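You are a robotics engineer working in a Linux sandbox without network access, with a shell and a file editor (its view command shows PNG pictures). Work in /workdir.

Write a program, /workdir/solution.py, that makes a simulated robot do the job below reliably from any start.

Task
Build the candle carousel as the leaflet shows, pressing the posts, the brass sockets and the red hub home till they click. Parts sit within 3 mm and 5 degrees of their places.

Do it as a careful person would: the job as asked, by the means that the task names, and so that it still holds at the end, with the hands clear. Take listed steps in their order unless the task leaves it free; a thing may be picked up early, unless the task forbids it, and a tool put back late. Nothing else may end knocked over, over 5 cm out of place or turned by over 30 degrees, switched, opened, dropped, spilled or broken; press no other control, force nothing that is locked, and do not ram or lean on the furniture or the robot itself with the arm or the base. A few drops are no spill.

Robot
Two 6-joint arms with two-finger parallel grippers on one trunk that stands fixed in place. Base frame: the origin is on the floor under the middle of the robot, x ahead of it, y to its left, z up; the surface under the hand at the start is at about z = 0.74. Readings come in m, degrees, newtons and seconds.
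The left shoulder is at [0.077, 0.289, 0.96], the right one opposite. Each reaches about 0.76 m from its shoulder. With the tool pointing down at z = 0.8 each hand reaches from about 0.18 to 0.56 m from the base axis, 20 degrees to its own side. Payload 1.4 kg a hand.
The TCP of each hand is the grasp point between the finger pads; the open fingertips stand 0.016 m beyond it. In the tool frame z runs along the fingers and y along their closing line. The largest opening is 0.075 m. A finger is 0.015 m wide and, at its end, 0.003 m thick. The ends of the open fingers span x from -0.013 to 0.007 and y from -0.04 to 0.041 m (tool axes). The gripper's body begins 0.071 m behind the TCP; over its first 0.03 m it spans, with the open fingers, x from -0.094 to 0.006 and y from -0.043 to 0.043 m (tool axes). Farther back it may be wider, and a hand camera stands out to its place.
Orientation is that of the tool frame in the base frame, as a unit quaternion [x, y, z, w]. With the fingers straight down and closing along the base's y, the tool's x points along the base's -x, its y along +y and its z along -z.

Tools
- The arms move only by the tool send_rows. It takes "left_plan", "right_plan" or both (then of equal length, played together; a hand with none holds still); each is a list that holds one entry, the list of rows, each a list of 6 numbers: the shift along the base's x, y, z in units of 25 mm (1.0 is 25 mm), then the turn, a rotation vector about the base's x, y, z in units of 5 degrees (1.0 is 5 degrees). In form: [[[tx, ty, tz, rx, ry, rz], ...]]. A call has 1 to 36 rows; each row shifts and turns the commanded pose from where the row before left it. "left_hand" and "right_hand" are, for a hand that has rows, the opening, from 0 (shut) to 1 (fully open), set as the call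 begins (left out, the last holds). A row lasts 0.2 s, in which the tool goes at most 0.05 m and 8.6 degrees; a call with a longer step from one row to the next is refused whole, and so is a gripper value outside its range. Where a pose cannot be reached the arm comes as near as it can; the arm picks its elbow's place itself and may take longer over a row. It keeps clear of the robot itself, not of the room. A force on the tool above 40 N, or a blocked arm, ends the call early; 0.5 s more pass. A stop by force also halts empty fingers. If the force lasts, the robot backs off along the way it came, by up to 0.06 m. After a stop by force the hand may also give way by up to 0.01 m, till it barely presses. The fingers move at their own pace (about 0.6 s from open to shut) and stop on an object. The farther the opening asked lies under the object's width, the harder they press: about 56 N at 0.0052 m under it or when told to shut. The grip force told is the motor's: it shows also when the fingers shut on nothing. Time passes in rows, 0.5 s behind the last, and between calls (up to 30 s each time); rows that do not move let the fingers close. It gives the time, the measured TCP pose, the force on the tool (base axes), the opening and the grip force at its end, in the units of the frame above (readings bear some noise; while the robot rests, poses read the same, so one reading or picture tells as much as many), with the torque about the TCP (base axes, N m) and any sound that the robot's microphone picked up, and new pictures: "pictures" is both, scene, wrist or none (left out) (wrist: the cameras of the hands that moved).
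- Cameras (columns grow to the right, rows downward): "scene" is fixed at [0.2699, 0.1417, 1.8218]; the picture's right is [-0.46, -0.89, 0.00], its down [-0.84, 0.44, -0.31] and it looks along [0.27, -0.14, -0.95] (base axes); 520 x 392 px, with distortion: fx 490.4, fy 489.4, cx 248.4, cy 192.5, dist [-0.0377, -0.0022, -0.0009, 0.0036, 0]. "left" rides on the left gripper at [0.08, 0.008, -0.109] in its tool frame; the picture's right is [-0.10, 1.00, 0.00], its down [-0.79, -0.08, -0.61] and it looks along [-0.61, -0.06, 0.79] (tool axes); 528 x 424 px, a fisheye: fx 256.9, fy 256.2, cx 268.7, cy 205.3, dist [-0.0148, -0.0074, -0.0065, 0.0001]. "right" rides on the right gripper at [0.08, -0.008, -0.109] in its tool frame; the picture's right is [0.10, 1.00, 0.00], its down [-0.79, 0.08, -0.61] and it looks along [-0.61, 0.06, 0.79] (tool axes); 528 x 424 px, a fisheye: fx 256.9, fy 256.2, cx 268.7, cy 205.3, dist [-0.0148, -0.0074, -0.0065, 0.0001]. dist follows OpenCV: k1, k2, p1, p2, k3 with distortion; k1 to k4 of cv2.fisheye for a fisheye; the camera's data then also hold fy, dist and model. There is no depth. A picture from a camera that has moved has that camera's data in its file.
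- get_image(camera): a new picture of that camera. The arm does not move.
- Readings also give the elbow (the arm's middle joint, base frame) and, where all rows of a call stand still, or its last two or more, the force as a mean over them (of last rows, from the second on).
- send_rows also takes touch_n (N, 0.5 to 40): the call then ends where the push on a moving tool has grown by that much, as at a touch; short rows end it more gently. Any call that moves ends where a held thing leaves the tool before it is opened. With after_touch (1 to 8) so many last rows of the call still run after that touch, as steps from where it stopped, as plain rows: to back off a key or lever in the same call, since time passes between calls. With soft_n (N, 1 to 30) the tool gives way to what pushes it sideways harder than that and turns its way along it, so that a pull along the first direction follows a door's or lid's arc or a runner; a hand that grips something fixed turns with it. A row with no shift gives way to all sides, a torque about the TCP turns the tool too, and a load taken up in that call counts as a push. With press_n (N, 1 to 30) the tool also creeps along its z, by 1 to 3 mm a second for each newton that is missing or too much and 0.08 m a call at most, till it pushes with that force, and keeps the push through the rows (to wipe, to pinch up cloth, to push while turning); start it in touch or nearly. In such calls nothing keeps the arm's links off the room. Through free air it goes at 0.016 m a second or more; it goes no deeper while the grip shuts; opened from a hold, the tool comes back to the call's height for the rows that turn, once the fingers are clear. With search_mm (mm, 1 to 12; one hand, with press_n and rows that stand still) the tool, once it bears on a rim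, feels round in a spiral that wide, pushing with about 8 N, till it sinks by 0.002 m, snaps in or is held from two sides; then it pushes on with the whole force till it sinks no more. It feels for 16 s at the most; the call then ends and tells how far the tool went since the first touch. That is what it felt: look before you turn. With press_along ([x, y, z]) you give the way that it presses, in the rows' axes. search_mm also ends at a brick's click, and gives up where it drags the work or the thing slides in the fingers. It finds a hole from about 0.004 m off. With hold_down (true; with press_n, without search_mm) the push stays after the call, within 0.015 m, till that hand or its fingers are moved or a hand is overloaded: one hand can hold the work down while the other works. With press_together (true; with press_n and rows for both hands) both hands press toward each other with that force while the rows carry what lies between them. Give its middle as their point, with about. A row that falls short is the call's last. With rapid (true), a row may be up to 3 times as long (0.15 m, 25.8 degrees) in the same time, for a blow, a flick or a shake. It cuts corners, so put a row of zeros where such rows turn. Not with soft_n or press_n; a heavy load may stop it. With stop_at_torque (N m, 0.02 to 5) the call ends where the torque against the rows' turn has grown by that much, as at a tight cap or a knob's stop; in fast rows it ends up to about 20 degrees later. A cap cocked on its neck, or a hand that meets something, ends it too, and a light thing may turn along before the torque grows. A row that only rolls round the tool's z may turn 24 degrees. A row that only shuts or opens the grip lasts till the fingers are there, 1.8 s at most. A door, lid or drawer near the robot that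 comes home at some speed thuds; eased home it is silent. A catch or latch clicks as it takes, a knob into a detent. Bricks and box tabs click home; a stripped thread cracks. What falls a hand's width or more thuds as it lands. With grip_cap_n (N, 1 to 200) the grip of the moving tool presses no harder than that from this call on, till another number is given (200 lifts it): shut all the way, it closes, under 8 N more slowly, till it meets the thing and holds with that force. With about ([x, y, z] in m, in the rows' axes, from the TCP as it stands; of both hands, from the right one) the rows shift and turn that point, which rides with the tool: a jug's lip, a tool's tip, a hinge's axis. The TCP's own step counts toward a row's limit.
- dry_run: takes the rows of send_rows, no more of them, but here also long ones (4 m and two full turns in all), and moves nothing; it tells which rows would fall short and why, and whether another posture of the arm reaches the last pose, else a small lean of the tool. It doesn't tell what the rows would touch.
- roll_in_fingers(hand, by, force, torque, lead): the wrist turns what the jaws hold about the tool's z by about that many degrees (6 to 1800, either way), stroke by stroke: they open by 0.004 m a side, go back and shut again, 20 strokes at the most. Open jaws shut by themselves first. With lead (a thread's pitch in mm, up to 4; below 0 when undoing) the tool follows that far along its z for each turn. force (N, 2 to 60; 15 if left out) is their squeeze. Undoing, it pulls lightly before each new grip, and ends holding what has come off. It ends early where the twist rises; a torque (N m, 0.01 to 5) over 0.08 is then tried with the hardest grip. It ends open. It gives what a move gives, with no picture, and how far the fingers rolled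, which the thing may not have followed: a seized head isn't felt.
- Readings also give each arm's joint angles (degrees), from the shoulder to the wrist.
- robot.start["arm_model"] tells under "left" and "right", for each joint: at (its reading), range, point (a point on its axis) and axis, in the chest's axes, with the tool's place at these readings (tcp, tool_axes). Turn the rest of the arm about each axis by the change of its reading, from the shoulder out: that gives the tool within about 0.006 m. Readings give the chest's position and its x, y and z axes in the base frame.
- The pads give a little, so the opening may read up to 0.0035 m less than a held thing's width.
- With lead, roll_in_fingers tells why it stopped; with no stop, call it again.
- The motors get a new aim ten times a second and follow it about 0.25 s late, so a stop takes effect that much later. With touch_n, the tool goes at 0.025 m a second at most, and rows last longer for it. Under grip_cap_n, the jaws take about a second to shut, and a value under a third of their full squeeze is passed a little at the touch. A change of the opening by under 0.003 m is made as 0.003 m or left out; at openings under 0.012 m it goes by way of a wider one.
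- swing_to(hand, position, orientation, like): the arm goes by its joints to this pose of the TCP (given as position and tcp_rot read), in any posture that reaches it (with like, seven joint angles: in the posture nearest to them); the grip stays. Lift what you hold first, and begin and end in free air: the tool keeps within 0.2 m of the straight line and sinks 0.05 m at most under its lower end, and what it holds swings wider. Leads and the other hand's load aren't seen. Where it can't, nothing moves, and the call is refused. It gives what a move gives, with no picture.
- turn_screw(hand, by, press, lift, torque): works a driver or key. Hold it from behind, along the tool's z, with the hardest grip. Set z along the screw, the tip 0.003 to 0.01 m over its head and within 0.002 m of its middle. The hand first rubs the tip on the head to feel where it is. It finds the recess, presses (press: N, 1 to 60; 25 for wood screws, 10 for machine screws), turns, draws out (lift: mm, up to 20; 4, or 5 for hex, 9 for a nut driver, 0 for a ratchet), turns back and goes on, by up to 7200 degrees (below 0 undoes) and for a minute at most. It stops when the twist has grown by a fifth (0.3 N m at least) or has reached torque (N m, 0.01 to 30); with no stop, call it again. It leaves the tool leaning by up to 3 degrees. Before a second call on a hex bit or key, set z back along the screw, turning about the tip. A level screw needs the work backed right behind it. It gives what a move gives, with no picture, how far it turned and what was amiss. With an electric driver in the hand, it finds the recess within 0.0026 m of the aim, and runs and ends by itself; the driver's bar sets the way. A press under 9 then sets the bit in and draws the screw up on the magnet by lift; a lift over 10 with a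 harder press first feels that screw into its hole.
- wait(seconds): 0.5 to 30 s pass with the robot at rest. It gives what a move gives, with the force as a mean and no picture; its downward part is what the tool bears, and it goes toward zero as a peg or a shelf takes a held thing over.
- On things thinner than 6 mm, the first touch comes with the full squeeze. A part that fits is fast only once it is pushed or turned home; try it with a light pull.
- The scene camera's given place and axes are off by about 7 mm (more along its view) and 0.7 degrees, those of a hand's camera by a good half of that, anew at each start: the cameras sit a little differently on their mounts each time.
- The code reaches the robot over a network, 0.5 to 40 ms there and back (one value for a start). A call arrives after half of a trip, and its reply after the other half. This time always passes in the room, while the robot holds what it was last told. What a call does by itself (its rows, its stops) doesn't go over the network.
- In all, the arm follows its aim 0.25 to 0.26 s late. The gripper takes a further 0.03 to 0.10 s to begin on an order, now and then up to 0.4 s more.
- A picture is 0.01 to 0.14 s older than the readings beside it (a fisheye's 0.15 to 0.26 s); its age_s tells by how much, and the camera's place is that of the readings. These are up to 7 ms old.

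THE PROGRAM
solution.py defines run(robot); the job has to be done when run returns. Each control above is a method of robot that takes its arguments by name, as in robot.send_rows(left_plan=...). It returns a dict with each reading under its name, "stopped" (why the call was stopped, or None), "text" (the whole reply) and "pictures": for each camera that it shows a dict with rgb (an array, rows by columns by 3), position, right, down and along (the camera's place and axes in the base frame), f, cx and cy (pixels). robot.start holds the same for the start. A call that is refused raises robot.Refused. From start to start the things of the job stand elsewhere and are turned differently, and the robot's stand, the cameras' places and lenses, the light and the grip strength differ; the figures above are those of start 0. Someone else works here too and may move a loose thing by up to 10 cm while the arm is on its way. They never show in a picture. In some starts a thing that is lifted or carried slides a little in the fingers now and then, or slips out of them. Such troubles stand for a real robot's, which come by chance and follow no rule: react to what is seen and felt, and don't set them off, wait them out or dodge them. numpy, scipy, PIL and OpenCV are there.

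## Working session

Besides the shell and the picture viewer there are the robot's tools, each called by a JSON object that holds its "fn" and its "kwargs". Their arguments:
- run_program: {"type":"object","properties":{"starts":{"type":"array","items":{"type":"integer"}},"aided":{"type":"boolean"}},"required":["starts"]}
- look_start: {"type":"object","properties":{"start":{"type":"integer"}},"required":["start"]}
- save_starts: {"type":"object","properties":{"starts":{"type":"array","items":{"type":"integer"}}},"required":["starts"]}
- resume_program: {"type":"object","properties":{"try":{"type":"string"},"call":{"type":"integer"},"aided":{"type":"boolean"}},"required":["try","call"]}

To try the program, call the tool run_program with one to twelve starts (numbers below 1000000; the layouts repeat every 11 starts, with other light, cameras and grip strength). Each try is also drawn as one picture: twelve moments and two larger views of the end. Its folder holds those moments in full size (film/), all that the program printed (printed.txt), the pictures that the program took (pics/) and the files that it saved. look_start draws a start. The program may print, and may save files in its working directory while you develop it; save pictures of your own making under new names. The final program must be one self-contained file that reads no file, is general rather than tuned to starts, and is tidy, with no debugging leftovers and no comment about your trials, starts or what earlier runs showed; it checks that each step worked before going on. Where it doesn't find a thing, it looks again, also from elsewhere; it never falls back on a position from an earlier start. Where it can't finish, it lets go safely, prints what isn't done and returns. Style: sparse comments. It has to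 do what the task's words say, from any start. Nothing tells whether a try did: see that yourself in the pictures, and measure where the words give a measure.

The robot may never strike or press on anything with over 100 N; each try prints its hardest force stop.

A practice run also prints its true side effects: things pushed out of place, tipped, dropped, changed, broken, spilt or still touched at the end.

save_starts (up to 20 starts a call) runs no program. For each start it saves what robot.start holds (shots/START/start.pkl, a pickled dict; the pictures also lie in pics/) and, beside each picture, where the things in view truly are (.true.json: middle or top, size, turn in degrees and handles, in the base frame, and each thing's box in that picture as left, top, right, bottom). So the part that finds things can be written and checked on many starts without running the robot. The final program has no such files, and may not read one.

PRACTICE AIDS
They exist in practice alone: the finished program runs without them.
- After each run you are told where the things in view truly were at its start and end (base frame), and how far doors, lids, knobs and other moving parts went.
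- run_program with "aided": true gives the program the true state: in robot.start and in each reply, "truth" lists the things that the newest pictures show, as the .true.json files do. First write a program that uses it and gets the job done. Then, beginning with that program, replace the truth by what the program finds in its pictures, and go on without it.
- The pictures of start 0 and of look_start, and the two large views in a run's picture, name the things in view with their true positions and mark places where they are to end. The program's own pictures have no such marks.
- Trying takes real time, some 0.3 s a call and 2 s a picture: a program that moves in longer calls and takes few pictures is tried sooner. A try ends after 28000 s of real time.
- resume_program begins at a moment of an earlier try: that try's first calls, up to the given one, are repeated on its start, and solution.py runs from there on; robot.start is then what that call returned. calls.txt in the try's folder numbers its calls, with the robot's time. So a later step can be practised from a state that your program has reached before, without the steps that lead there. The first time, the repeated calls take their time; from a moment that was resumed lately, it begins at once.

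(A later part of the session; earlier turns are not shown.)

```bash
cd /workdir; ls; wc -l src/*.py dev/*.py; cat src/10_geom.py src/20_parts.py
```

```text
dev
pics
runs
shots
solution.py
src
start0
view
   213 src/10_geom.py
    62 src/20_parts.py
   201 src/30_world.py
   274 src/40_see.py
   227 src/50_arm.py
   342 src/60_job.py
    19 dev/an1.py
    33 dev/an2.py
    35 dev/an3.py
    16 dev/an4.py
    21 dev/an5.py
    24 dev/an6.py
    18 dev/col.py
    41 dev/exp2.py
    57 dev/exp3.py
    44 dev/exp4.py
    19 dev/exp5.py
    31 dev/exp_base.py
    48 dev/geo.py
    32 dev/kin.py
    24 dev/lib.py
    45 dev/rect.py
    76 dev/sfm.py
    34 dev/t1.py
    31 dev/t2.py
    18 dev/t3.py
    35 dev/t4.py
    16 dev/vw.py
    47 dev/wrap.py
  2083 total
"""Builds the candle carousel.

A Kalman filter holds the arms' errors, the cameras' mounts and the pose of every part; it is
updated by matching the parts' outlines to the pictures. One arm works while the other watches.
"""
import cv2
import numpy as np
from scipy.spatial import ConvexHull
from scipy.spatial.transform import Rotation

MM = 0.001
DEG = np.pi / 180
TABLE = 0.74
UP = np.array([0.0, 0.0, 1.0])
RANDOM = np.random.default_rng(0)
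norm = np.linalg.norm


# ---------------------------------------------------------------- poses

def pose(position=(0, 0, 0), turn=(0, 0, 0)):
    T = np.eye(4)
    T[:3, :3] = Rotation.from_rotvec(turn).as_matrix()
    T[:3, 3] = position
    return T


def place(x=0.0, y=0.0, z=0.0, yaw=0.0):
    """A pose from millimetres and degrees."""
    return pose(np.array([x, y, z]) * MM, UP * yaw * DEG)


def inverse(T):
    return np.linalg.inv(T)


def apply(T, points):
    return points @ np.swapaxes(T[..., :3, :3], -1, -2) + (T[..., None, :3, 3] if T.ndim > 2 else T[:3, 3])


def shifted(T, shift):
    T = T.copy()
    T[..., :3, 3] += shift
    return T


def turn_between(A, B):
    """The rotation vector, in base axes, that takes pose A to pose B."""
    return Rotation.from_matrix(B[..., :3, :3] @ np.swapaxes(A[..., :3, :3], -1, -2)).as_rotvec()


def adjoint(T):
    R = T[:3, :3]
    return np.block([[R, np.cross(T[:3, 3], R.T).T], [np.zeros((3, 3)), R]])


def unit(v):
    return v / (norm(v, axis=-1, keepdims=True) + 1e-12)


def heading(v):
    return np.arctan2(v[1], v[0])


def wrap(angle, period=2 * np.pi):
    return (angle + period / 2) % period - period / 2


def ramp(x, low, high):
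    return np.clip((x - low) / (high - low), 0, 1)


def spread(mm_xy, mm_z, deg_tilt, deg_yaw):
    return np.array([mm_xy * MM, mm_xy * MM, mm_z * MM, deg_tilt * DEG, deg_tilt * DEG, deg_yaw * DEG])


# ---------------------------------------------------------------- solids

class Solid:
    """Mesh edges (ends and the two face normals) for outlines, and balls for clearance."""
    hides = True

    def finish(self, colour, edges, balls):
        self.colour = colour
        self.a, self.b, self.n0, self.n1 = (np.array(e, float) for e in zip(*edges))
        self.balls = np.array(balls, float).reshape(-1, 4)
        ends = np.vstack([self.a, self.b])
        self.low, self.high = ends.min(0), ends.max(0)
        self.middle, self.size = (self.low + self.high) / 2, norm(self.high - self.low) / 2

    def outline(self, eye):
        view = eye - self.a
        return ((view * self.n0).sum(1) > 0) != ((view * self.n1).sum(1) > 0)


class Lathe(Solid):
    """A body of revolution about z; the profile lists (radius, height) in mm from the bottom up."""

    def __init__(self, colour, profile, at=(0, 0)):
        profile = np.array(profile, float) * MM
        self.at = np.array([*at, 0.0]) * MM
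        self.r, self.z = profile[:, 0], profile[:, 1] + 1e-7 * np.arange(len(profile))
        self.radius = self.r.max()
        sides = int(np.clip(self.radius / MM * 1.5, 24, 120))
        step = 2 * np.pi / sides
        closed = np.vstack([[0, profile[0, 1] - 1e-9], profile, [0, profile[-1, 1] + 1e-9]])
        along = unit(np.diff(closed, axis=0))
        normals = np.c_[along[:, 1], -along[:, 0]]

        def swept(rz, angle):
            return np.array([rz[0] * np.cos(angle), rz[0] * np.sin(angle), rz[1]])

        edges = []
        for t in np.arange(sides) * step:
            for i, p in enumerate(profile):
                before, after = normals[i], normals[i + 1]
                if p[0] > 0 and before[0] * after[1] > before[1] * after[0]:
                    edges.append((swept(p, t) + self.at, swept(p, t + step) + self.at,
                                  swept(before, t + step / 2), swept(after, t + step / 2)))
                if i + 1 < len(profile):
                    edges.append((swept(p, t) + self.at, swept(profile[i + 1], t) + self.at,
                                  swept(after, t - step / 2), swept(after, t + step / 2)))
        if self.radius < 15 * MM:
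            heights = np.linspace(self.z[0], self.z[-1], int((self.z[-1] - self.z[0]) / (5 * MM)) + 2)
            balls = [[*self.at[:2], z, min(np.interp(z, self.z, self.r), z - self.z[0], self.z[-1] - z)]
                     for z in heights]
        else:
            angles = np.arange(0, 2 * np.pi, 8 * MM / self.radius)
            balls = [[*(swept((self.radius, self.z[-1]), t) + self.at), 0] for t in angles]
        self.finish(colour, edges, balls)

    def distance(self, points):
        p = points - self.at
        side = np.hypot(p[..., 0], p[..., 1]) - self.radius
        end = np.maximum(self.z[0] - p[..., 2], p[..., 2] - self.z[-1])
        return np.hypot(np.maximum(side, 0), np.maximum(end, 0)) + np.minimum(np.maximum(side, end), 0)

    def hit(self, eye, rays, margin):
        """How far along each ray the solid begins."""
        with np.errstate(divide='ignore', invalid='ignore'):
            t0, t1 = (self.low - margin - eye) / rays, (self.high + margin - eye) / rays
        near, far = np.maximum(np.minimum(t0, t1).max(1), 0), np.maximum(t0, t1).min(1)
        depth = np.full(len(rays), np.inf)
        k = np.flatnonzero(near < far)
        t = near[k, None] + (far - near)[k, None] * np.linspace(0.002, 0.998, 24)
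        p = eye - self.at + rays[k, None] * t[..., None]
        inside = np.hypot(p[..., 0], p[..., 1]) < np.interp(p[..., 2], self.z, self.r) + margin
        depth[k] = np.where(inside, t, np.inf).min(1)
        return depth


class Block(Solid):
    """The convex hull of corners given in mm."""

    def __init__(self, colour, corners):
        hull = ConvexHull(np.array(corners, float) * MM)
        self.planes = np.unique(hull.equations.round(7), axis=0)
        edges, balls = [], []
        for i, face in enumerate(hull.simplices):
            for k, j in enumerate(hull.neighbors[i]):
                n0, n1 = hull.equations[i, :3], hull.equations[j, :3]
                if j > i and n0 @ n1 < 0.99999:
                    a, b = hull.points[np.delete(face, k)]
                    edges.append((a, b, n0, n1))
                    balls += list(np.linspace(a, b, int(norm(b - a) / (9 * MM)) + 2))
        balls = np.array(balls)
        balls = balls[np.unique(np.round(balls / (4 * MM)), axis=0, return_index=True)[1]]
        self.finish(colour, edges, np.c_[balls, np.zeros(len(balls))])

    def distance(self, points):
        faces = (points @ self.planes[:, :3].T + self.planes[:, 3]).max(-1)
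        box = norm(np.maximum(np.maximum(self.low - points, points - self.high), 0), axis=-1)
        return np.where(faces > 0, np.maximum(faces, box), faces)

    def hit(self, eye, rays, margin):
        rate = rays @ self.planes[:, :3].T + 1e-12
        t = (margin - self.planes[:, :3] @ eye - self.planes[:, 3]) / rate
        near, far = np.where(rate < 0, t, 0).max(1), np.where(rate > 0, t, np.inf).min(1)
        return np.where(near < far, near, np.inf)


class Hole(Solid):
    """The dark mouth of a hole in a level face."""
    hides = False

    def __init__(self, at, radius, sides=20):
        angles = at[3] * DEG + (np.arange(sides + 1) + 0.5) * 2 * np.pi / sides
        out = np.c_[np.cos(angles), np.sin(angles), 0 * angles]
        rim = (np.array(at[:3]) + out * radius / np.cos(np.pi / sides)) * MM
        out = (out[1:] + out[:-1]) * 1e-3
        self.finish('hole', list(zip(rim[:-1], rim[1:], out + UP, out - UP)), [])

    def outline(self, eye):
        return unit(eye - self.a)[:, 2] > 0.2


def box(colour, xs, ys, zs, corner=0.0, bevel=0.0):
    """A box with its upright edges rounded by `corner` and its level edges cut by `bevel`."""
    angles = np.array([0, 30, 60, 90]) * DEG if corner else [0]
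    levels = {(zs[0], bevel), (zs[0] + bevel, 0), (zs[1] - bevel, 0), (zs[1], bevel)}
    return Block(colour, [(x + sx * ((corner - cut) * np.cos(t) - corner), y + sy * ((corner - cut) * np.sin(t) - corner), z)
                          for x, sx in zip(xs, (-1, 1)) for y, sy in zip(ys, (-1, 1))
                          for z, cut in sorted(levels) for t in angles])


def disc(colour, radius, height, bevel):
    return Lathe(colour, [(radius - bevel, 0), (radius, bevel), (radius, height - bevel), (radius - bevel, height)])


def polar(radius, angle, z):
    return radius * np.cos(angle * DEG), radius * np.sin(angle * DEG), z, angle


# ---------------------------------------------------------------- the kit, in mm

BASE_TOP = 22
POST_HOLES = [(0, 78, BASE_TOP, 0), (0, -78, BASE_TOP, 0)]
SOCKET_HOLES = [polar(90, a, BASE_TOP) for a in (0, 125, -125)]
TREE_HOLES = [polar(37, a, 10) for a in (0, 120, 240)]
VANE_HOLES = [polar(19, a, 24) for a in range(0, 360, 60)]
TRAY_PLACES = {'post': [(26, y, 20) for y in (100, 50)], 'candle': [(26, y, 6) for y in (0, -50, -100)],
               'tree': [(-26, y, 20) for y in (125, 75, 25)], 'socket': [(-26, y, 20) for y in (-25, -75, -125)]}
RACK_PLACES = [(0, 45 * (i - 2.5), 26.2) for i in range(6)]


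def vane_solids():
    c, s = np.cos(35 * DEG), np.sin(35 * DEG)
    blade = [(x, side * w * c - t * s, 6 + side * w * s + t * c)
             for x, w in ((36, 9), (87, 21.7), (96.5, 18.7), (101.5, 8)) for side in (-1, 1) for t in (-1.4, 1.4)]
    return [box('wood', (-4.2, 42.2), (-5, 5), (0, 12)), Block('wood', blade), box('wood', (-4, 4), (-4, 4), (-17, 0))]


def kit_shapes():
    """Each part's origin lies on its axis, where it comes to rest on the part beneath it."""
    return {
        'base': [disc('wood', 112, BASE_TOP, 0.5), Lathe('brass', [(8.8, BASE_TOP), (8.8, 25.8)]),
                 Lathe(None, [(2.5, 26), (2.5, 46), (0.8, 50)]),
                 *[Hole(h, 5.1) for h in POST_HOLES], *[Hole(h, 4.1) for h in SOCKET_HOLES]],
        'tray': [box('wood', (-46, 46), (-145, 145), (0, 20), 4.5, 0.6)],
        'rack': [box('wood', (-48.5, 9.5), (-135, 135), (0, 26), 4.5, 0.8)],
        'post': [Lathe('wood', [(4, -12), (4, 0)]),
                 Lathe('wood', [(9.6, 0), (9.6, 10), (8.1, 14.6), (9.5, 22), (7.5, 29), (7.5, 119.5), (8.6, 122),
                                (8.6, 130)]),
                 Lathe('wood', [(4, 130), (4, 143.5), (1.5, 147.5)])],
        'turntable': [disc('white', 52, 10, 0.5), Lathe('wood', [(9.8, 10), (9.8, 30), (6.8, 34)]),
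                      Lathe('wood', [(3.5, 34), (3.5, 166), (1.2, 169.5)]), *[Hole(h, 4.1) for h in TREE_HOLES]],
        'tree': [Lathe('green', [(3.5, -6), (3.5, 0)]),
                 Lathe('green', [(6, 0), (6, 5), (11.9, 5), (11.9, 14.2), (8.7, 19.8), (9.5, 22), (9.5, 29), (6.5, 34.5),
                                 (7, 37), (7, 41), (0.3, 55)])],
        'bar': [box('red', (-13, 13), (-95, 95), (0, 12), 6, 1), *[Hole((0, y, 12, 0), 4.8) for y in (-78, 0, 78)]],
        'socket': [Lathe('brass', [(3.5, -10), (3.5, 0)]),
                   Lathe('brass', [(13.7, 0), (13.7, 3.3), (10.4, 3.3), (10.4, 17.5)])],
        'candle': [Lathe('red', [(7, 0), (7, 61), (2.5, 67.2)]), Lathe(None, [(0.7, 67), (0.7, 71)])],
        'hub': [disc('red', 29, 24, 0.8), *[Hole(h, 4.4, 4) for h in VANE_HOLES]],
        'vane': vane_solids(),
    }


# Slices of a finger: z, x of its far edge, y of its inner and outer face.
FINGER = [(16, -8, 0, 3), (-3, -20, 0, 6.5), (-25, -37, 1, 12), (-42, -54, 2, 17), (-62, -94, 3, 24), (-71, -94, 3, 24)]


def finger_solids(side):
    return [Block(None, [(x, side * y, z) for z, far, *ys in FINGER[i:j] for x in (far, 7) for y in ys])
            for i, j in ((0, 2), (1, 4), (3, 6))]


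def hand_solids(camera):
    x, y, z = camera / MM
    return [box(None, (-94, 6), (-43, 43), (-101, -71)), Lathe(None, [(32, -190), (32, -101)], (-44, 0)),
            Block(None, [(x + a, y + b, z + c) for a, c in ((-11, -8), (11, 8), (25, -10), (3, -26)) for b in (-13, 13)]),
            Block(None, [(a, b + y * (a > 0), c + d) for a, c in ((-14, -135), (x + 8, z - 10))
                         for b in (-8, 8) for d in (-8, 8)])]
```

```bash
cd /workdir; cat src/30_world.py src/40_see.py
```

```text
# ---------------------------------------------------------------- what is known

class World:
    """The filter's state: small corrections to nominal poses and joint readings."""

    def __init__(self):
        self.x, self.P = np.zeros(0), np.zeros((0, 0))
        self.bodies = []

    def add(self, sd):
        first = len(self.x)
        self.x = np.r_[self.x, np.zeros(len(sd))]
        self.P = np.pad(self.P, (0, len(sd)))
        k = np.arange(first, len(self.x))
        self.P[k, k] = np.square(sd)
        return k

    def save(self):
        return self.x.copy(), self.P.copy(), [(b, b.parent, b.nominal, b.known) for b in self.bodies]

    def restore(self, saved):
        self.x, self.P = saved[0].copy(), saved[1].copy()
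        for body, body.parent, body.nominal, body.known in saved[2]:
            pass


class Body:
    """A rigid thing, posed relative to its parent."""

    def __init__(self, world, kind, solids=(), parent=None, nominal=np.eye(4), sd=None):
        self.world, self.kind, self.solids, self.parent, self.nominal = world, kind, solids, parent, nominal
        self.k = None if sd is None else world.add(sd)
        self.known = True
        world.bodies.append(self)

    def local(self):
        if self.k is None:
            return self.nominal
        x = self.world.x[self.k]
        return self.nominal @ pose(x[:3], x[3:])

    def pose(self):
        return self.local() if self.parent is None else self.parent.pose() @ self.local()

    def jacobian(self):
        """The twist, about the base origin, for a change of the state."""
        J = np.zeros((6, len(self.world.x))) if self.parent is None else self.parent.jacobian()
        if self.k is not None:
            J[:, self.k] += adjoint(self.pose())
        return J

    def put(self, parent, nominal, sd, about=np.eye(4)):
        """Starts afresh at this pose; `sd` is given in the body's frame `about`."""
        self.parent, self.nominal, self.known = parent, nominal, True
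        self.world.x[self.k] = 0
        self.world.P[self.k] = self.world.P[:, self.k] = 0
        self.loosen(sd, about)

    def loosen(self, sd, about=np.eye(4)):
        A = adjoint(about) * sd
        self.world.P[np.ix_(self.k, self.k)] += A @ A.T

    def rides_on(self, other):
        return self is other or self.parent is not None and self.parent.rides_on(other)

    def group(self):
        return [b for b in self.world.bodies if b.rides_on(self) and b.solids]

    def present(self):
        return self.known and (self.parent is None or self.parent.present())


class Chain:
    """An arm's kinematics; every method also takes a stack of postures."""
    JOINTS = [0, 1, 3, 4, 5, 6]

    def __init__(self, model, chest):
        self.at = np.array(model['at'])[self.JOINTS] * DEG
        self.low, self.high = np.array(model['range'])[self.JOINTS].T * DEG
        self.points = np.array(model['point'])[self.JOINTS] + chest
        self.axes = unit(np.array(model['axis'])[self.JOINTS])
        self.tool = pose(np.array(model['tcp']) + chest, Rotation.from_matrix(np.transpose(model['tool_axes'])).as_rotvec())
        self.twists = np.zeros((6, 4, 4))
        self.twists[:, :3, :3] = np.cross(np.eye(3), self.axes[:, None])
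        self.twists[:, :3, 3] = np.cross(self.points, self.axes)

    def forward(self, q):
        """The tool's pose, and a point on and the direction of each joint's axis."""
        angle = (q - self.at)[..., None, None]
        T = np.eye(4) + np.sin(angle) * self.twists + (1 - np.cos(angle)) * (self.twists @ self.twists)
        for j in range(1, 6):
            T[..., j, :, :] = T[..., j - 1, :, :] @ T[..., j, :, :]
        R = T[..., :3, :3]
        points = (R @ self.points[..., None])[..., 0] + T[..., :3, 3]
        return T[..., 5, :, :] @ self.tool, points, (R @ self.axes[..., None])[..., 0]

    def jacobian(self, q, point=None):
        T, points, axes = self.forward(q)
        point = T[..., None, :3, 3] if point is None else point
        return np.swapaxes(np.concatenate([np.cross(axes, point - points), axes], -1), -1, -2)

    def solve(self, target, q, rounds=25):
        q = np.array(np.broadcast_to(q, target.shape[:-2] + (6,)))
        for _ in range(rounds):
            T, J = self.forward(q)[0], self.jacobian(q)
            error = np.concatenate([target[..., :3, 3] - T[..., :3, 3], turn_between(T, target)], -1)
            if np.abs(error).max() < 1e-6:
                break
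            Jt = np.swapaxes(J, -1, -2)
            step = np.linalg.solve(Jt @ J + 1e-5 * np.eye(6), Jt @ error[..., None])[..., 0]
            q = np.clip(q + step / np.maximum(np.abs(step).max(-1, keepdims=True) / 0.4, 1), self.low, self.high)
        return q, np.abs(error).max(-1) < 1e-4

    def weight(self, q):
        """A rough gravity torque at each joint."""
        T, points, axes = self.forward(q)
        hand = T[..., :3, 3] + T[..., :3, :3] @ [-0.04, 0, -0.1]
        middles = np.concatenate([(points[..., 1:5, :] + points[..., 2:, :]) / 2, hand[..., None, :]], -2)
        carried = np.triu(np.ones((6, 6)))[:, 1:] * [1.4, 1.0, 0.45, 0.35, 0.8]
        moment = carried @ middles - carried.sum(1)[:, None] * points
        return (axes * np.cross(moment, -9.81 * UP)).sum(-1)


class Hand(Body):
    """Where an arm's hand truly is: the joint readings plus offsets, sag and backlash."""
    SAG = np.array([0, 0.05, 0.05, 0.25, 0.5, 0]) * DEG
    LASH = np.array([0.1, 0, 0, 0.02, 0.06, 0.05]) * DEG
    SCATTER = np.array([0.14, 0.07, 0.06, 0.09, 0.13, 0.12]) * DEG
    MEMORY = np.array([0.3, 3, 3, 3, 1.5, 1.5]) * DEG

    def __init__(self, world, side, start):
        self.side = side
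        self.chain = Chain(start['arm_model'][side], np.array(start['chest position']))
        self.offsets = world.add(np.array([1.2, 0.8, 0.8, 2, 2, 2]) * DEG)
        self.sags = world.add(np.array([0, 0.04, 0.05, 0.15, 0.3, 0.2]) * DEG)
        self.scatter = world.add(self.SCATTER)
        self.q, self.play = self.joints(start), np.zeros(6)
        self.cached = None, None
        mount = inverse(self.chain.forward(self.q)[0]) @ camera_pose(start['pictures'][side])
        super().__init__(world, 'hand', hand_solids(mount[:3, 3]))
        self.camera = Body(world, 'camera', (), self, mount, spread(3, 3, 0.4, 0.4))
        self.fingers = [Body(world, 'finger', finger_solids(s), self) for s in (-1, 1)]
        self.read(start)

    def joints(self, reply):
        """The joint readings, refined by the finer reading of the tool's position."""
        q = np.array(reply[self.side + '_joint angles'])[Chain.JOINTS] * DEG
        J = self.chain.jacobian(q)[:3]
        error = np.array(reply[self.side + '_position']) - self.chain.forward(q)[0][:3, 3]
        return q + J.T @ np.linalg.solve(J @ J.T + 0.004 * np.eye(3), error)

    def read(self, reply):
        q = self.joints(reply)
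        change = q - self.q
        self.q, self.play = q, np.clip(self.play + change, -self.LASH, self.LASH)
        keep = np.exp(-(np.abs(change) + 0.05 * np.abs(change).max()) / self.MEMORY)
        world, k = self.world, self.scatter
        world.x[k] *= keep
        world.P[k] *= keep[:, None]
        world.P[:, k] *= keep
        world.P[k, k] += (1 - keep ** 2) * self.SCATTER ** 2
        self.width = reply[self.side + '_width']
        for finger, s in zip(self.fingers, (-1, 1)):
            finger.nominal = pose((0, s * self.width / 2, 0))

    def error(self, q):
        """True minus read joint angles in posture q, apart from backlash and scatter."""
        x = self.world.x
        return x[self.offsets] + (self.SAG + x[self.sags]) * self.chain.weight(q)

    def true_joints(self):
        return self.q + self.error(self.q) + self.world.x[self.scatter] - self.play

    def local(self):
        key = self.q.tobytes() + self.world.x[self.offsets[0]:self.scatter[-1] + 1].tobytes()
        if key != self.cached[0]:
            q = self.true_joints()
            self.cached = key, (self.chain.forward(q)[0], self.chain.jacobian(q, np.zeros(3)), self.chain.weight(self.q))
        return self.cached[1][0]

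    def jacobian(self):
        self.local()
        _, twists, weight = self.cached[1]
        J = np.zeros((6, len(self.world.x)))
        J[:, self.offsets] = J[:, self.scatter] = twists
        J[:, self.sags] = twists * weight
        return J

    def links(self, q):
        """Balls around the arm from the wrist up to the shoulder."""
        p = self.chain.forward(q)[1]
        balls = [(p[..., 4, :], 0.038), ((p[..., 4, :] + p[..., 3, :]) / 2, 0.04)]
        balls += [(p[..., j, :] + (p[..., j - 1, :] - p[..., j, :]) * t, 0.05) for j in (3, 2) for t in np.arange(5) / 5]
        return np.stack([b for b, _ in balls], -2), np.array([r for _, r in balls])


def camera_pose(picture):
    axes = np.c_[picture['right'], picture['down'], picture['along']]
    return pose(picture['position'], Rotation.from_matrix(axes).as_rotvec())


# ---------------------------------------------------------------- seeing

def lookup(image, uv):
    flat = np.ascontiguousarray(uv.reshape(-1, uv.shape[-2], 2), np.float32)
    found = cv2.remap(image, flat, None, cv2.INTER_LINEAR, borderMode=cv2.BORDER_REPLICATE)
    return found.reshape(uv.shape[:-1] + image.shape[2:])


class Shot:
    """A picture, its colour maps, and the matching of known shapes against it."""

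    def __init__(self, camera, picture):
        self.camera, self.world, self.lens = camera, camera.world, picture
        self.height, self.width = picture['rgb'].shape[:2]
        rgb = cv2.GaussianBlur(picture['rgb'].astype(np.float32), (0, 0), 0.6)
        if not hasattr(camera, 'balance'):
            camera.balance = self.white_balance(rgb)
        rgb *= camera.balance
        logs = np.log(rgb + 15)
        grey = rgb.mean(2)
        bleached = 1 + 1.5 * ramp(grey, 170, 235)
        a, b = (logs[..., 0] - logs[..., 1]) * bleached, (logs[..., 1] - logs[..., 2]) * bleached
        closed = cv2.morphologyEx(rgb[..., 0], cv2.MORPH_CLOSE, np.ones((25, 25), np.uint8))
        self.maps = {
            'wood': ramp(a + b, 0.06, 0.25) * ramp(b - 0.45 * a, -0.06, 0.03) * ramp(a, -0.08, -0.01) * ramp(grey, 15, 40),
            'brass': ramp(a + b, 0.35, 0.8) * ramp(b - 0.6 * a, -0.05, 0.1),
            'red': ramp(a - 1.6 * np.maximum(b, 0), 0.04, 0.22),
            'green': ramp(-a, 0.1, 0.25) * ramp(b, -0.05, 0.05),
            'white': ramp(rgb.min(2), 90, 150) * ramp(np.abs(a + b) / bleached, 0.35, 0.2),
            'hole': ramp(1 - rgb[..., 0] / (closed + 1), 0.12, 0.5),
        }
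        self.tones = np.dstack([grey, 1.2 * (rgb[..., 0] - rgb[..., 1]), 1.2 * (rgb[..., 1] - rgb[..., 2])])

    def white_balance(self, rgb):
        """Gains that give the bare table top its usual bluish grey."""
        x, y = np.meshgrid(np.linspace(0.25, 0.6, 40), np.linspace(-0.5, 0.35, 80))
        uv, seen = self.project(np.c_[x.ravel(), y.ravel(), np.full(x.size, TABLE)])
        colours = lookup(rgb, uv)[seen]
        colours = colours[(np.ptp(colours, axis=1) < 0.4 * colours.max(1)) & (abs(colours.mean(1) - 100) < 45)]
        if len(colours) < 100:
            return np.ones(3, np.float32)
        gains = np.array([0.93, 1, 1.08]) / np.median(colours / colours[:, 1:2], axis=0)
        return np.clip(gains ** 0.8, 0.85, 1.18).astype(np.float32)

    def project(self, points, T=None):
        """Pixels of base-frame points, and which of them fall within the picture."""
        return project(self.lens, apply(inverse(self.camera.pose() if T is None else T), points))

    def outline(self, bodies, spacing=3.0):
        """Samples along the visible outlines: where each lies and how it moves with the state."""
        T = self.camera.pose()
        eye, rows = T[:3, 3], []
        for index, body in enumerate(bodies):
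            B = body.pose()
            local_eye = apply(inverse(B), eye)
            for solid in body.solids:
                k = solid.outline(local_eye)
                if solid.colour is None or not k.any():
                    continue
                a, b, out = apply(B, solid.a[k]), apply(B, solid.b[k]), (solid.n0[k] + solid.n1[k]) @ B[:3, :3].T
                lengths = norm(unit(a - eye) - unit(b - eye), axis=1) * self.lens['f']
                ends = np.cumsum(lengths)
                step = np.clip(ends[-1] / 120, spacing * (0.6 if solid.colour == 'hole' else 1), 3 * spacing)
                at = np.arange(step / 2, ends[-1], step)
                e = np.searchsorted(ends, at)
                points = b[e] + (a[e] - b[e]) * ((ends[e] - at) / lengths[e])[:, None]
                across = unit(np.cross(b[e] - a[e], points - eye))
                across *= np.sign((across * out[e]).sum(1))[:, None]
                rows.append((points, across, unit(b[e] - a[e]), np.full(len(at), index), np.full(len(at), solid.colour)))
        if not rows:
            return None
        points, across, along, owner, colour = (np.concatenate(r) for r in zip(*rows))
        uv, seen = self.project(points, T)
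        hidden, behind = trace(self.world, self.camera, eye, points + across * 0.7 * MM)
        k = seen & ~hidden
        if k.sum() < 6:
            return None
        points, across, along, owner, colour, uv = points[k], across[k], along[k], owner[k], colour[k], uv[k]
        rate = np.stack([self.project(points + d, T)[0] - uv for d in np.eye(3) * 1e-5], -1) / 1e-5
        tangent = unit((rate @ along[..., None])[..., 0])
        normal = tangent[:, ::-1] * [1, -1]
        normal *= np.sign((normal * (rate @ across[..., None])[..., 0]).sum(1))[:, None]
        per_twist = np.concatenate([rate, np.cross(points[:, None], rate)], -1)
        camera = self.camera.jacobian()
        J = np.zeros((len(uv), 2, len(self.world.x)))
        for index, body in enumerate(bodies):
            J[owner == index] = per_twist[owner == index] @ (body.jacobian() - camera)
        return dict(points=points, uv=uv, normal=normal, J=J, owner=owner, colour=colour, plain=behind[k] == colour)

    def colour_at(self, colour, uv):
        """For each sample (the last axis but one of uv), how well its own colour shows there."""
        found = np.zeros(uv.shape[:-1], np.float32)
        for name in np.unique(colour):
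            found[..., colour == name] = lookup(self.maps[name], uv[..., colour == name, :])
        return found

    def search(self, o, L):
        """Tries many states that the filter deems possible; gives the one whose outlines fit the colours best."""
        k = np.flatnonzero(~o['plain'])
        k = k[::len(k) // 250 + 1]
        if len(k) < 6:
            return np.zeros(L.shape[1])
        moves = (o['J'][k] @ L).reshape(2 * len(k), -1)
        squares, V = np.linalg.eigh(moves.T @ moves / len(k))
        n = min(int((squares > 0.6).sum()), 9)
        if n == 0:
            return np.zeros(L.shape[1])
        V, reach = V[:, -n:].T, np.sqrt(squares[-1])
        moves = V @ moves.T
        uv, normal, colour = o['uv'][k], o['normal'][k], o['colour'][k]
        mean, shape = np.zeros(n), np.eye(n) * 1.4
        for count, gap in ((1500, 0.5), (500, 0.3), (400, 0.15), (300, 0.1), (300, 0.0)):
            y = mean + RANDOM.standard_normal((count, n)) @ shape.T * RANDOM.uniform(0.3, 1.2, (count, 1))
            at = uv + (y @ moves).reshape(count, -1, 2)
            gap = np.clip(gap * reach, 1.2, 6)
            inside = self.colour_at(colour, at - normal * min(gap, 2.5))
            outside = self.colour_at(colour, at + normal * gap)
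            score = (inside * (1.2 - outside)).mean(1) * 40 - 0.5 * (y ** 2).sum(1)
            best = y[np.argsort(-score)[:20]]
            mean = best[:5].mean(0)
            shape = np.linalg.cholesky((best - mean).T @ (best - mean) / 12 + 0.1 * shape @ shape.T)
        return best[0] @ V

    def edges(self, o):
        """Candidate edges along each sample's normal: their offsets in pixels and their merits."""
        s = np.arange(-8, 8.1, 0.5)
        line = o['uv'] + o['normal'] * s[:, None, None]
        tangent = o['normal'][:, ::-1] * [0.7, -0.7]
        tones = (lookup(self.tones, line + tangent) + lookup(self.tones, line - tangent)) / 2
        own = self.colour_at(o['colour'], line)
        step = norm(tones[2:] - tones[:-2], axis=2)
        low, middle, high = step[3:-5], step[4:-4], step[5:-3]
        offsets = s[5:-5, None] + 0.25 * (high - low) / np.maximum(2 * middle - low - high, 1e-6)
        inside, outside = np.maximum(own[1:-9], own[2:-8]), np.minimum(own[9:-1], own[10:])
        strength = ramp(middle / (tones[5:-5, :, 0] + 40), 0.015, 0.12)
        merit = strength * (0.1 + 0.9 * inside) * np.where(o['plain'], 0.4, 1 - 0.75 * outside)
        darker = tones[3:-7, :, 0] < tones[7:-3, :, 0]
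        merit *= (middle >= low) & (middle > high) & (darker | (o['colour'] != 'hole'))
        return np.where(merit > 0, offsets, 0), merit

    def match(self, bodies):
        """Fits the bodies' outlines and updates the filter. Gives (share found, samples) for each body."""
        world = self.world
        prior = world.x.copy()
        values, vectors = np.linalg.eigh(world.P)
        L = vectors[:, values > 1e-14] * np.sqrt(values[values > 1e-14])
        o = self.outline(bodies)
        if o is None:
            return [(0.0, 0)] * len(bodies)
        y = self.search(o, L)
        for widths in ((2.0, 1.5, 1.2), (1.2, 0.9, 0.8, 0.8)):
            world.x = prior + L @ y
            o = self.outline(bodies)
            if o is None:
                world.x = prior
                return [(0.0, 0)] * len(bodies)
            offsets, merit = self.edges(o)
            H = (o['normal'][:, None] @ o['J'])[:, 0] @ L
            # Blur and shading swell and shift each outline by a fraction of a pixel.
            swell = 0.4 * (o['colour'][:, None] == np.unique(o['colour']))
            owners = o['owner'][:, None] == np.arange(len(bodies))
            H = np.hstack([H, swell, 0.2 * owners * o['normal'][:, :1], 0.2 * owners * o['normal'][:, 1:]])
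            z = start = np.r_[y, np.zeros(H.shape[1] - len(y))]
            for width in widths:
                near = merit * np.exp(-0.5 * ((offsets - H @ (z - start)) / width) ** 2)
                weight = near.sum(0) / (near.sum(0) + 0.08)
                seen = (near * offsets).sum(0) / (near.sum(0) + 1e-12)
                A = np.eye(len(z)) + H.T @ (H * weight[:, None])
                z = np.linalg.solve(A, H.T @ (weight * (seen + H @ start)))
            y = z[:L.shape[1]]
        world.x = prior + L @ y
        world.P = L @ np.linalg.inv(A)[:len(y), :len(y)] @ L.T
        self.surprise = norm(y)
        inner = self.colour_at(o['colour'], o['uv'] - o['normal'] * np.array([1.5, 3])[:, None, None]).max(0)
        good = weight * (0.3 + 0.7 * ramp(inner, 0.1, 0.5))
        counts = np.where(o['plain'], 0.3, 1)[:, None] * owners
        self.last = o, weight, seen, H @ (z - start)
        return list(zip(good @ counts / (counts.sum(0) + 1e-9), counts.sum(0)))

    def candidates(self, body, resting, region, yaws):
        """Likely poses of a body that rests on a level face, by the footprints of its colours."""
        cell, half = 3 * MM, 60
        x, y = np.meshgrid(np.arange(region[0] - 0.16, region[1] + 0.16, cell),
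                           np.arange(region[2] - 0.16, region[3] + 0.16, cell))
        layers = {}
        for part in body.group():
            T = resting @ inverse(body.pose()) @ part.pose()
            for solid in part.solids:
                if solid.colour not in (None, 'hole'):
                    corners = apply(T, np.vstack([solid.a, solid.b]))
                    hull = cv2.convexHull((corners[:, :2] / cell * 16).astype(np.int32))
                    footprint, heights = layers.setdefault(solid.colour, (np.zeros((2 * half + 1,) * 2, np.uint8), []))
                    cv2.fillConvexPoly(footprint, hull + 16 * half, 1, shift=4)
                    heights.append((corners[:, 2].mean(), cv2.contourArea(hull) + 1))
        scores, total = np.zeros((len(yaws),) + x.shape, np.float32), 0
        for colour, (footprint, heights) in layers.items():
            points = np.c_[x.ravel(), y.ravel(), np.full(x.size, np.average(*np.array(heights).T[:1], weights=np.array(heights)[:, 1]))]
            uv, seen = self.project(points)
            seen &= ~trace(self.world, self.camera, self.camera.pose()[:3, 3], points, robot_only=True)[0]
            shown = (lookup(self.maps[colour], uv.reshape(x.shape + (2,))) - 0.4) * seen.reshape(x.shape)
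            away = cv2.distanceTransform(1 - footprint, cv2.DIST_L2, 3)
            ring = (away > 2) & (away < 7)
            kernel = (footprint / footprint.sum() - ring / ring.sum()).astype(np.float32)
            share = footprint.sum() ** 0.3
            total += share
            for i, yaw in enumerate(yaws):
                turned = cv2.warpAffine(kernel, cv2.getRotationMatrix2D((half, half), -yaw, 1), kernel.shape)
                scores[i] += share * cv2.filter2D(shown.astype(np.float32), -1, turned, borderType=cv2.BORDER_CONSTANT)
        best = scores.max(0) / total * ((x > region[0]) & (x < region[1]) & (y > region[2]) & (y < region[3]))
        found = []
        for _ in range(3):
            at = np.unravel_index(best.argmax(), best.shape)
            found.append((best[at], pose((x[at], y[at], 0), UP * yaws[scores[:, at[0], at[1]].argmax()] * DEG) @ resting))
            best[np.hypot(x - x[at], y - y[at]) < 0.025] = 0
        return found

    def hole_turn(self, body, period):
        """The turn about a body's axis that lays its holes on dark spots, and how dark they are."""
        holes = np.array([s.middle for s in body.solids if s.colour == 'hole'])
        marks = (holes[:, None] + np.array([(0, 0, 0), (2, 0, 0), (-2, 0, 0), (0, 2, 0), (0, -2, 0)]) * MM).reshape(-1, 3)
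        turns = np.arange(-period / 2, period / 2, 1.0)
        points = np.concatenate([apply(body.pose() @ place(yaw=t), marks) for t in turns])
        uv, seen = self.project(points)
        seen &= ~trace(self.world, self.camera, self.camera.pose()[:3, 3], points)[0]
        dark = (lookup(self.maps['hole'], uv) * seen).reshape(len(turns), -1).mean(1)
        return turns[dark.argmax()], dark.max()


def project(lens, points):
    x, y, z = np.moveaxis(points, -1, 0)
    k = lens['dist']
    if lens['model'] == 'fisheye':
        radius = np.hypot(x, y) + 1e-12
        angle = np.arctan2(radius, z)
        t = np.minimum(angle, 1.3) ** 2
        scale = angle * (1 + t * (k[0] + t * (k[1] + t * (k[2] + t * k[3])))) / radius
        u, v, seen = x * scale, y * scale, angle < 1.02
    else:
        x, y = x / np.maximum(z, 0.01), y / np.maximum(z, 0.01)
        t = np.minimum(x * x + y * y, 1)
        scale = 1 + t * (k[0] + t * (k[1] + t * k[4]))
        u, v = x * scale + 2 * k[2] * x * y + k[3] * (t + 2 * x * x), y * scale + k[2] * (t + 2 * y * y) + 2 * k[3] * x * y
        seen = z > 0
    u, v = u * lens['f'] + lens['cx'], v * lens['fy'] + lens['cy']
    height, width = lens['rgb'].shape[:2]
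    return np.stack([u, v], -1), seen & (u > 4) & (v > 4) & (u < width - 5) & (v < height - 5)


def trace(world, camera, eye, points, robot_only=False):
    """Which points are hidden from the eye, and the colour that lies behind each."""
    distances = norm(points - eye, axis=1)
    rays = (points - eye) / distances[:, None]
    first, behind = np.full(len(points), np.inf), np.full(len(points), '', 'U8')
    for body in world.bodies:
        robot = body.kind in ('hand', 'finger')
        if not body.solids or not body.present() or robot_only and not robot:
            continue
        T = body.pose()
        local_eye, local_rays = (eye - T[:3, 3]) @ T[:3, :3], rays @ T[:3, :3]
        for solid in body.solids[:2] if body is camera.parent else body.solids:
            to_middle = solid.middle - local_eye
            k = np.flatnonzero(np.maximum(local_rays @ to_middle, 0) ** 2 > to_middle @ to_middle - (solid.size + 3 * MM) ** 2 - 1e-9)
            if solid.hides and len(k):
                depth = solid.hit(local_eye, local_rays[k], 1.5 * MM if robot else 0)
                nearer = depth < first[k]
                first[k[nearer]], behind[k[nearer]] = depth[nearer], solid.colour or ''
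        if body.kind == 'hand' and body is not camera.parent:
            middles, radii = body.links(body.true_joints())
            along = rays @ (middles - eye).T
            inside = (along > 0) & (norm(middles - eye, axis=1) ** 2 - along ** 2 < radii ** 2)
            first = np.minimum(first, np.where(inside, along, np.inf).min(1))
    return first < distances - 2.5 * MM, behind
```

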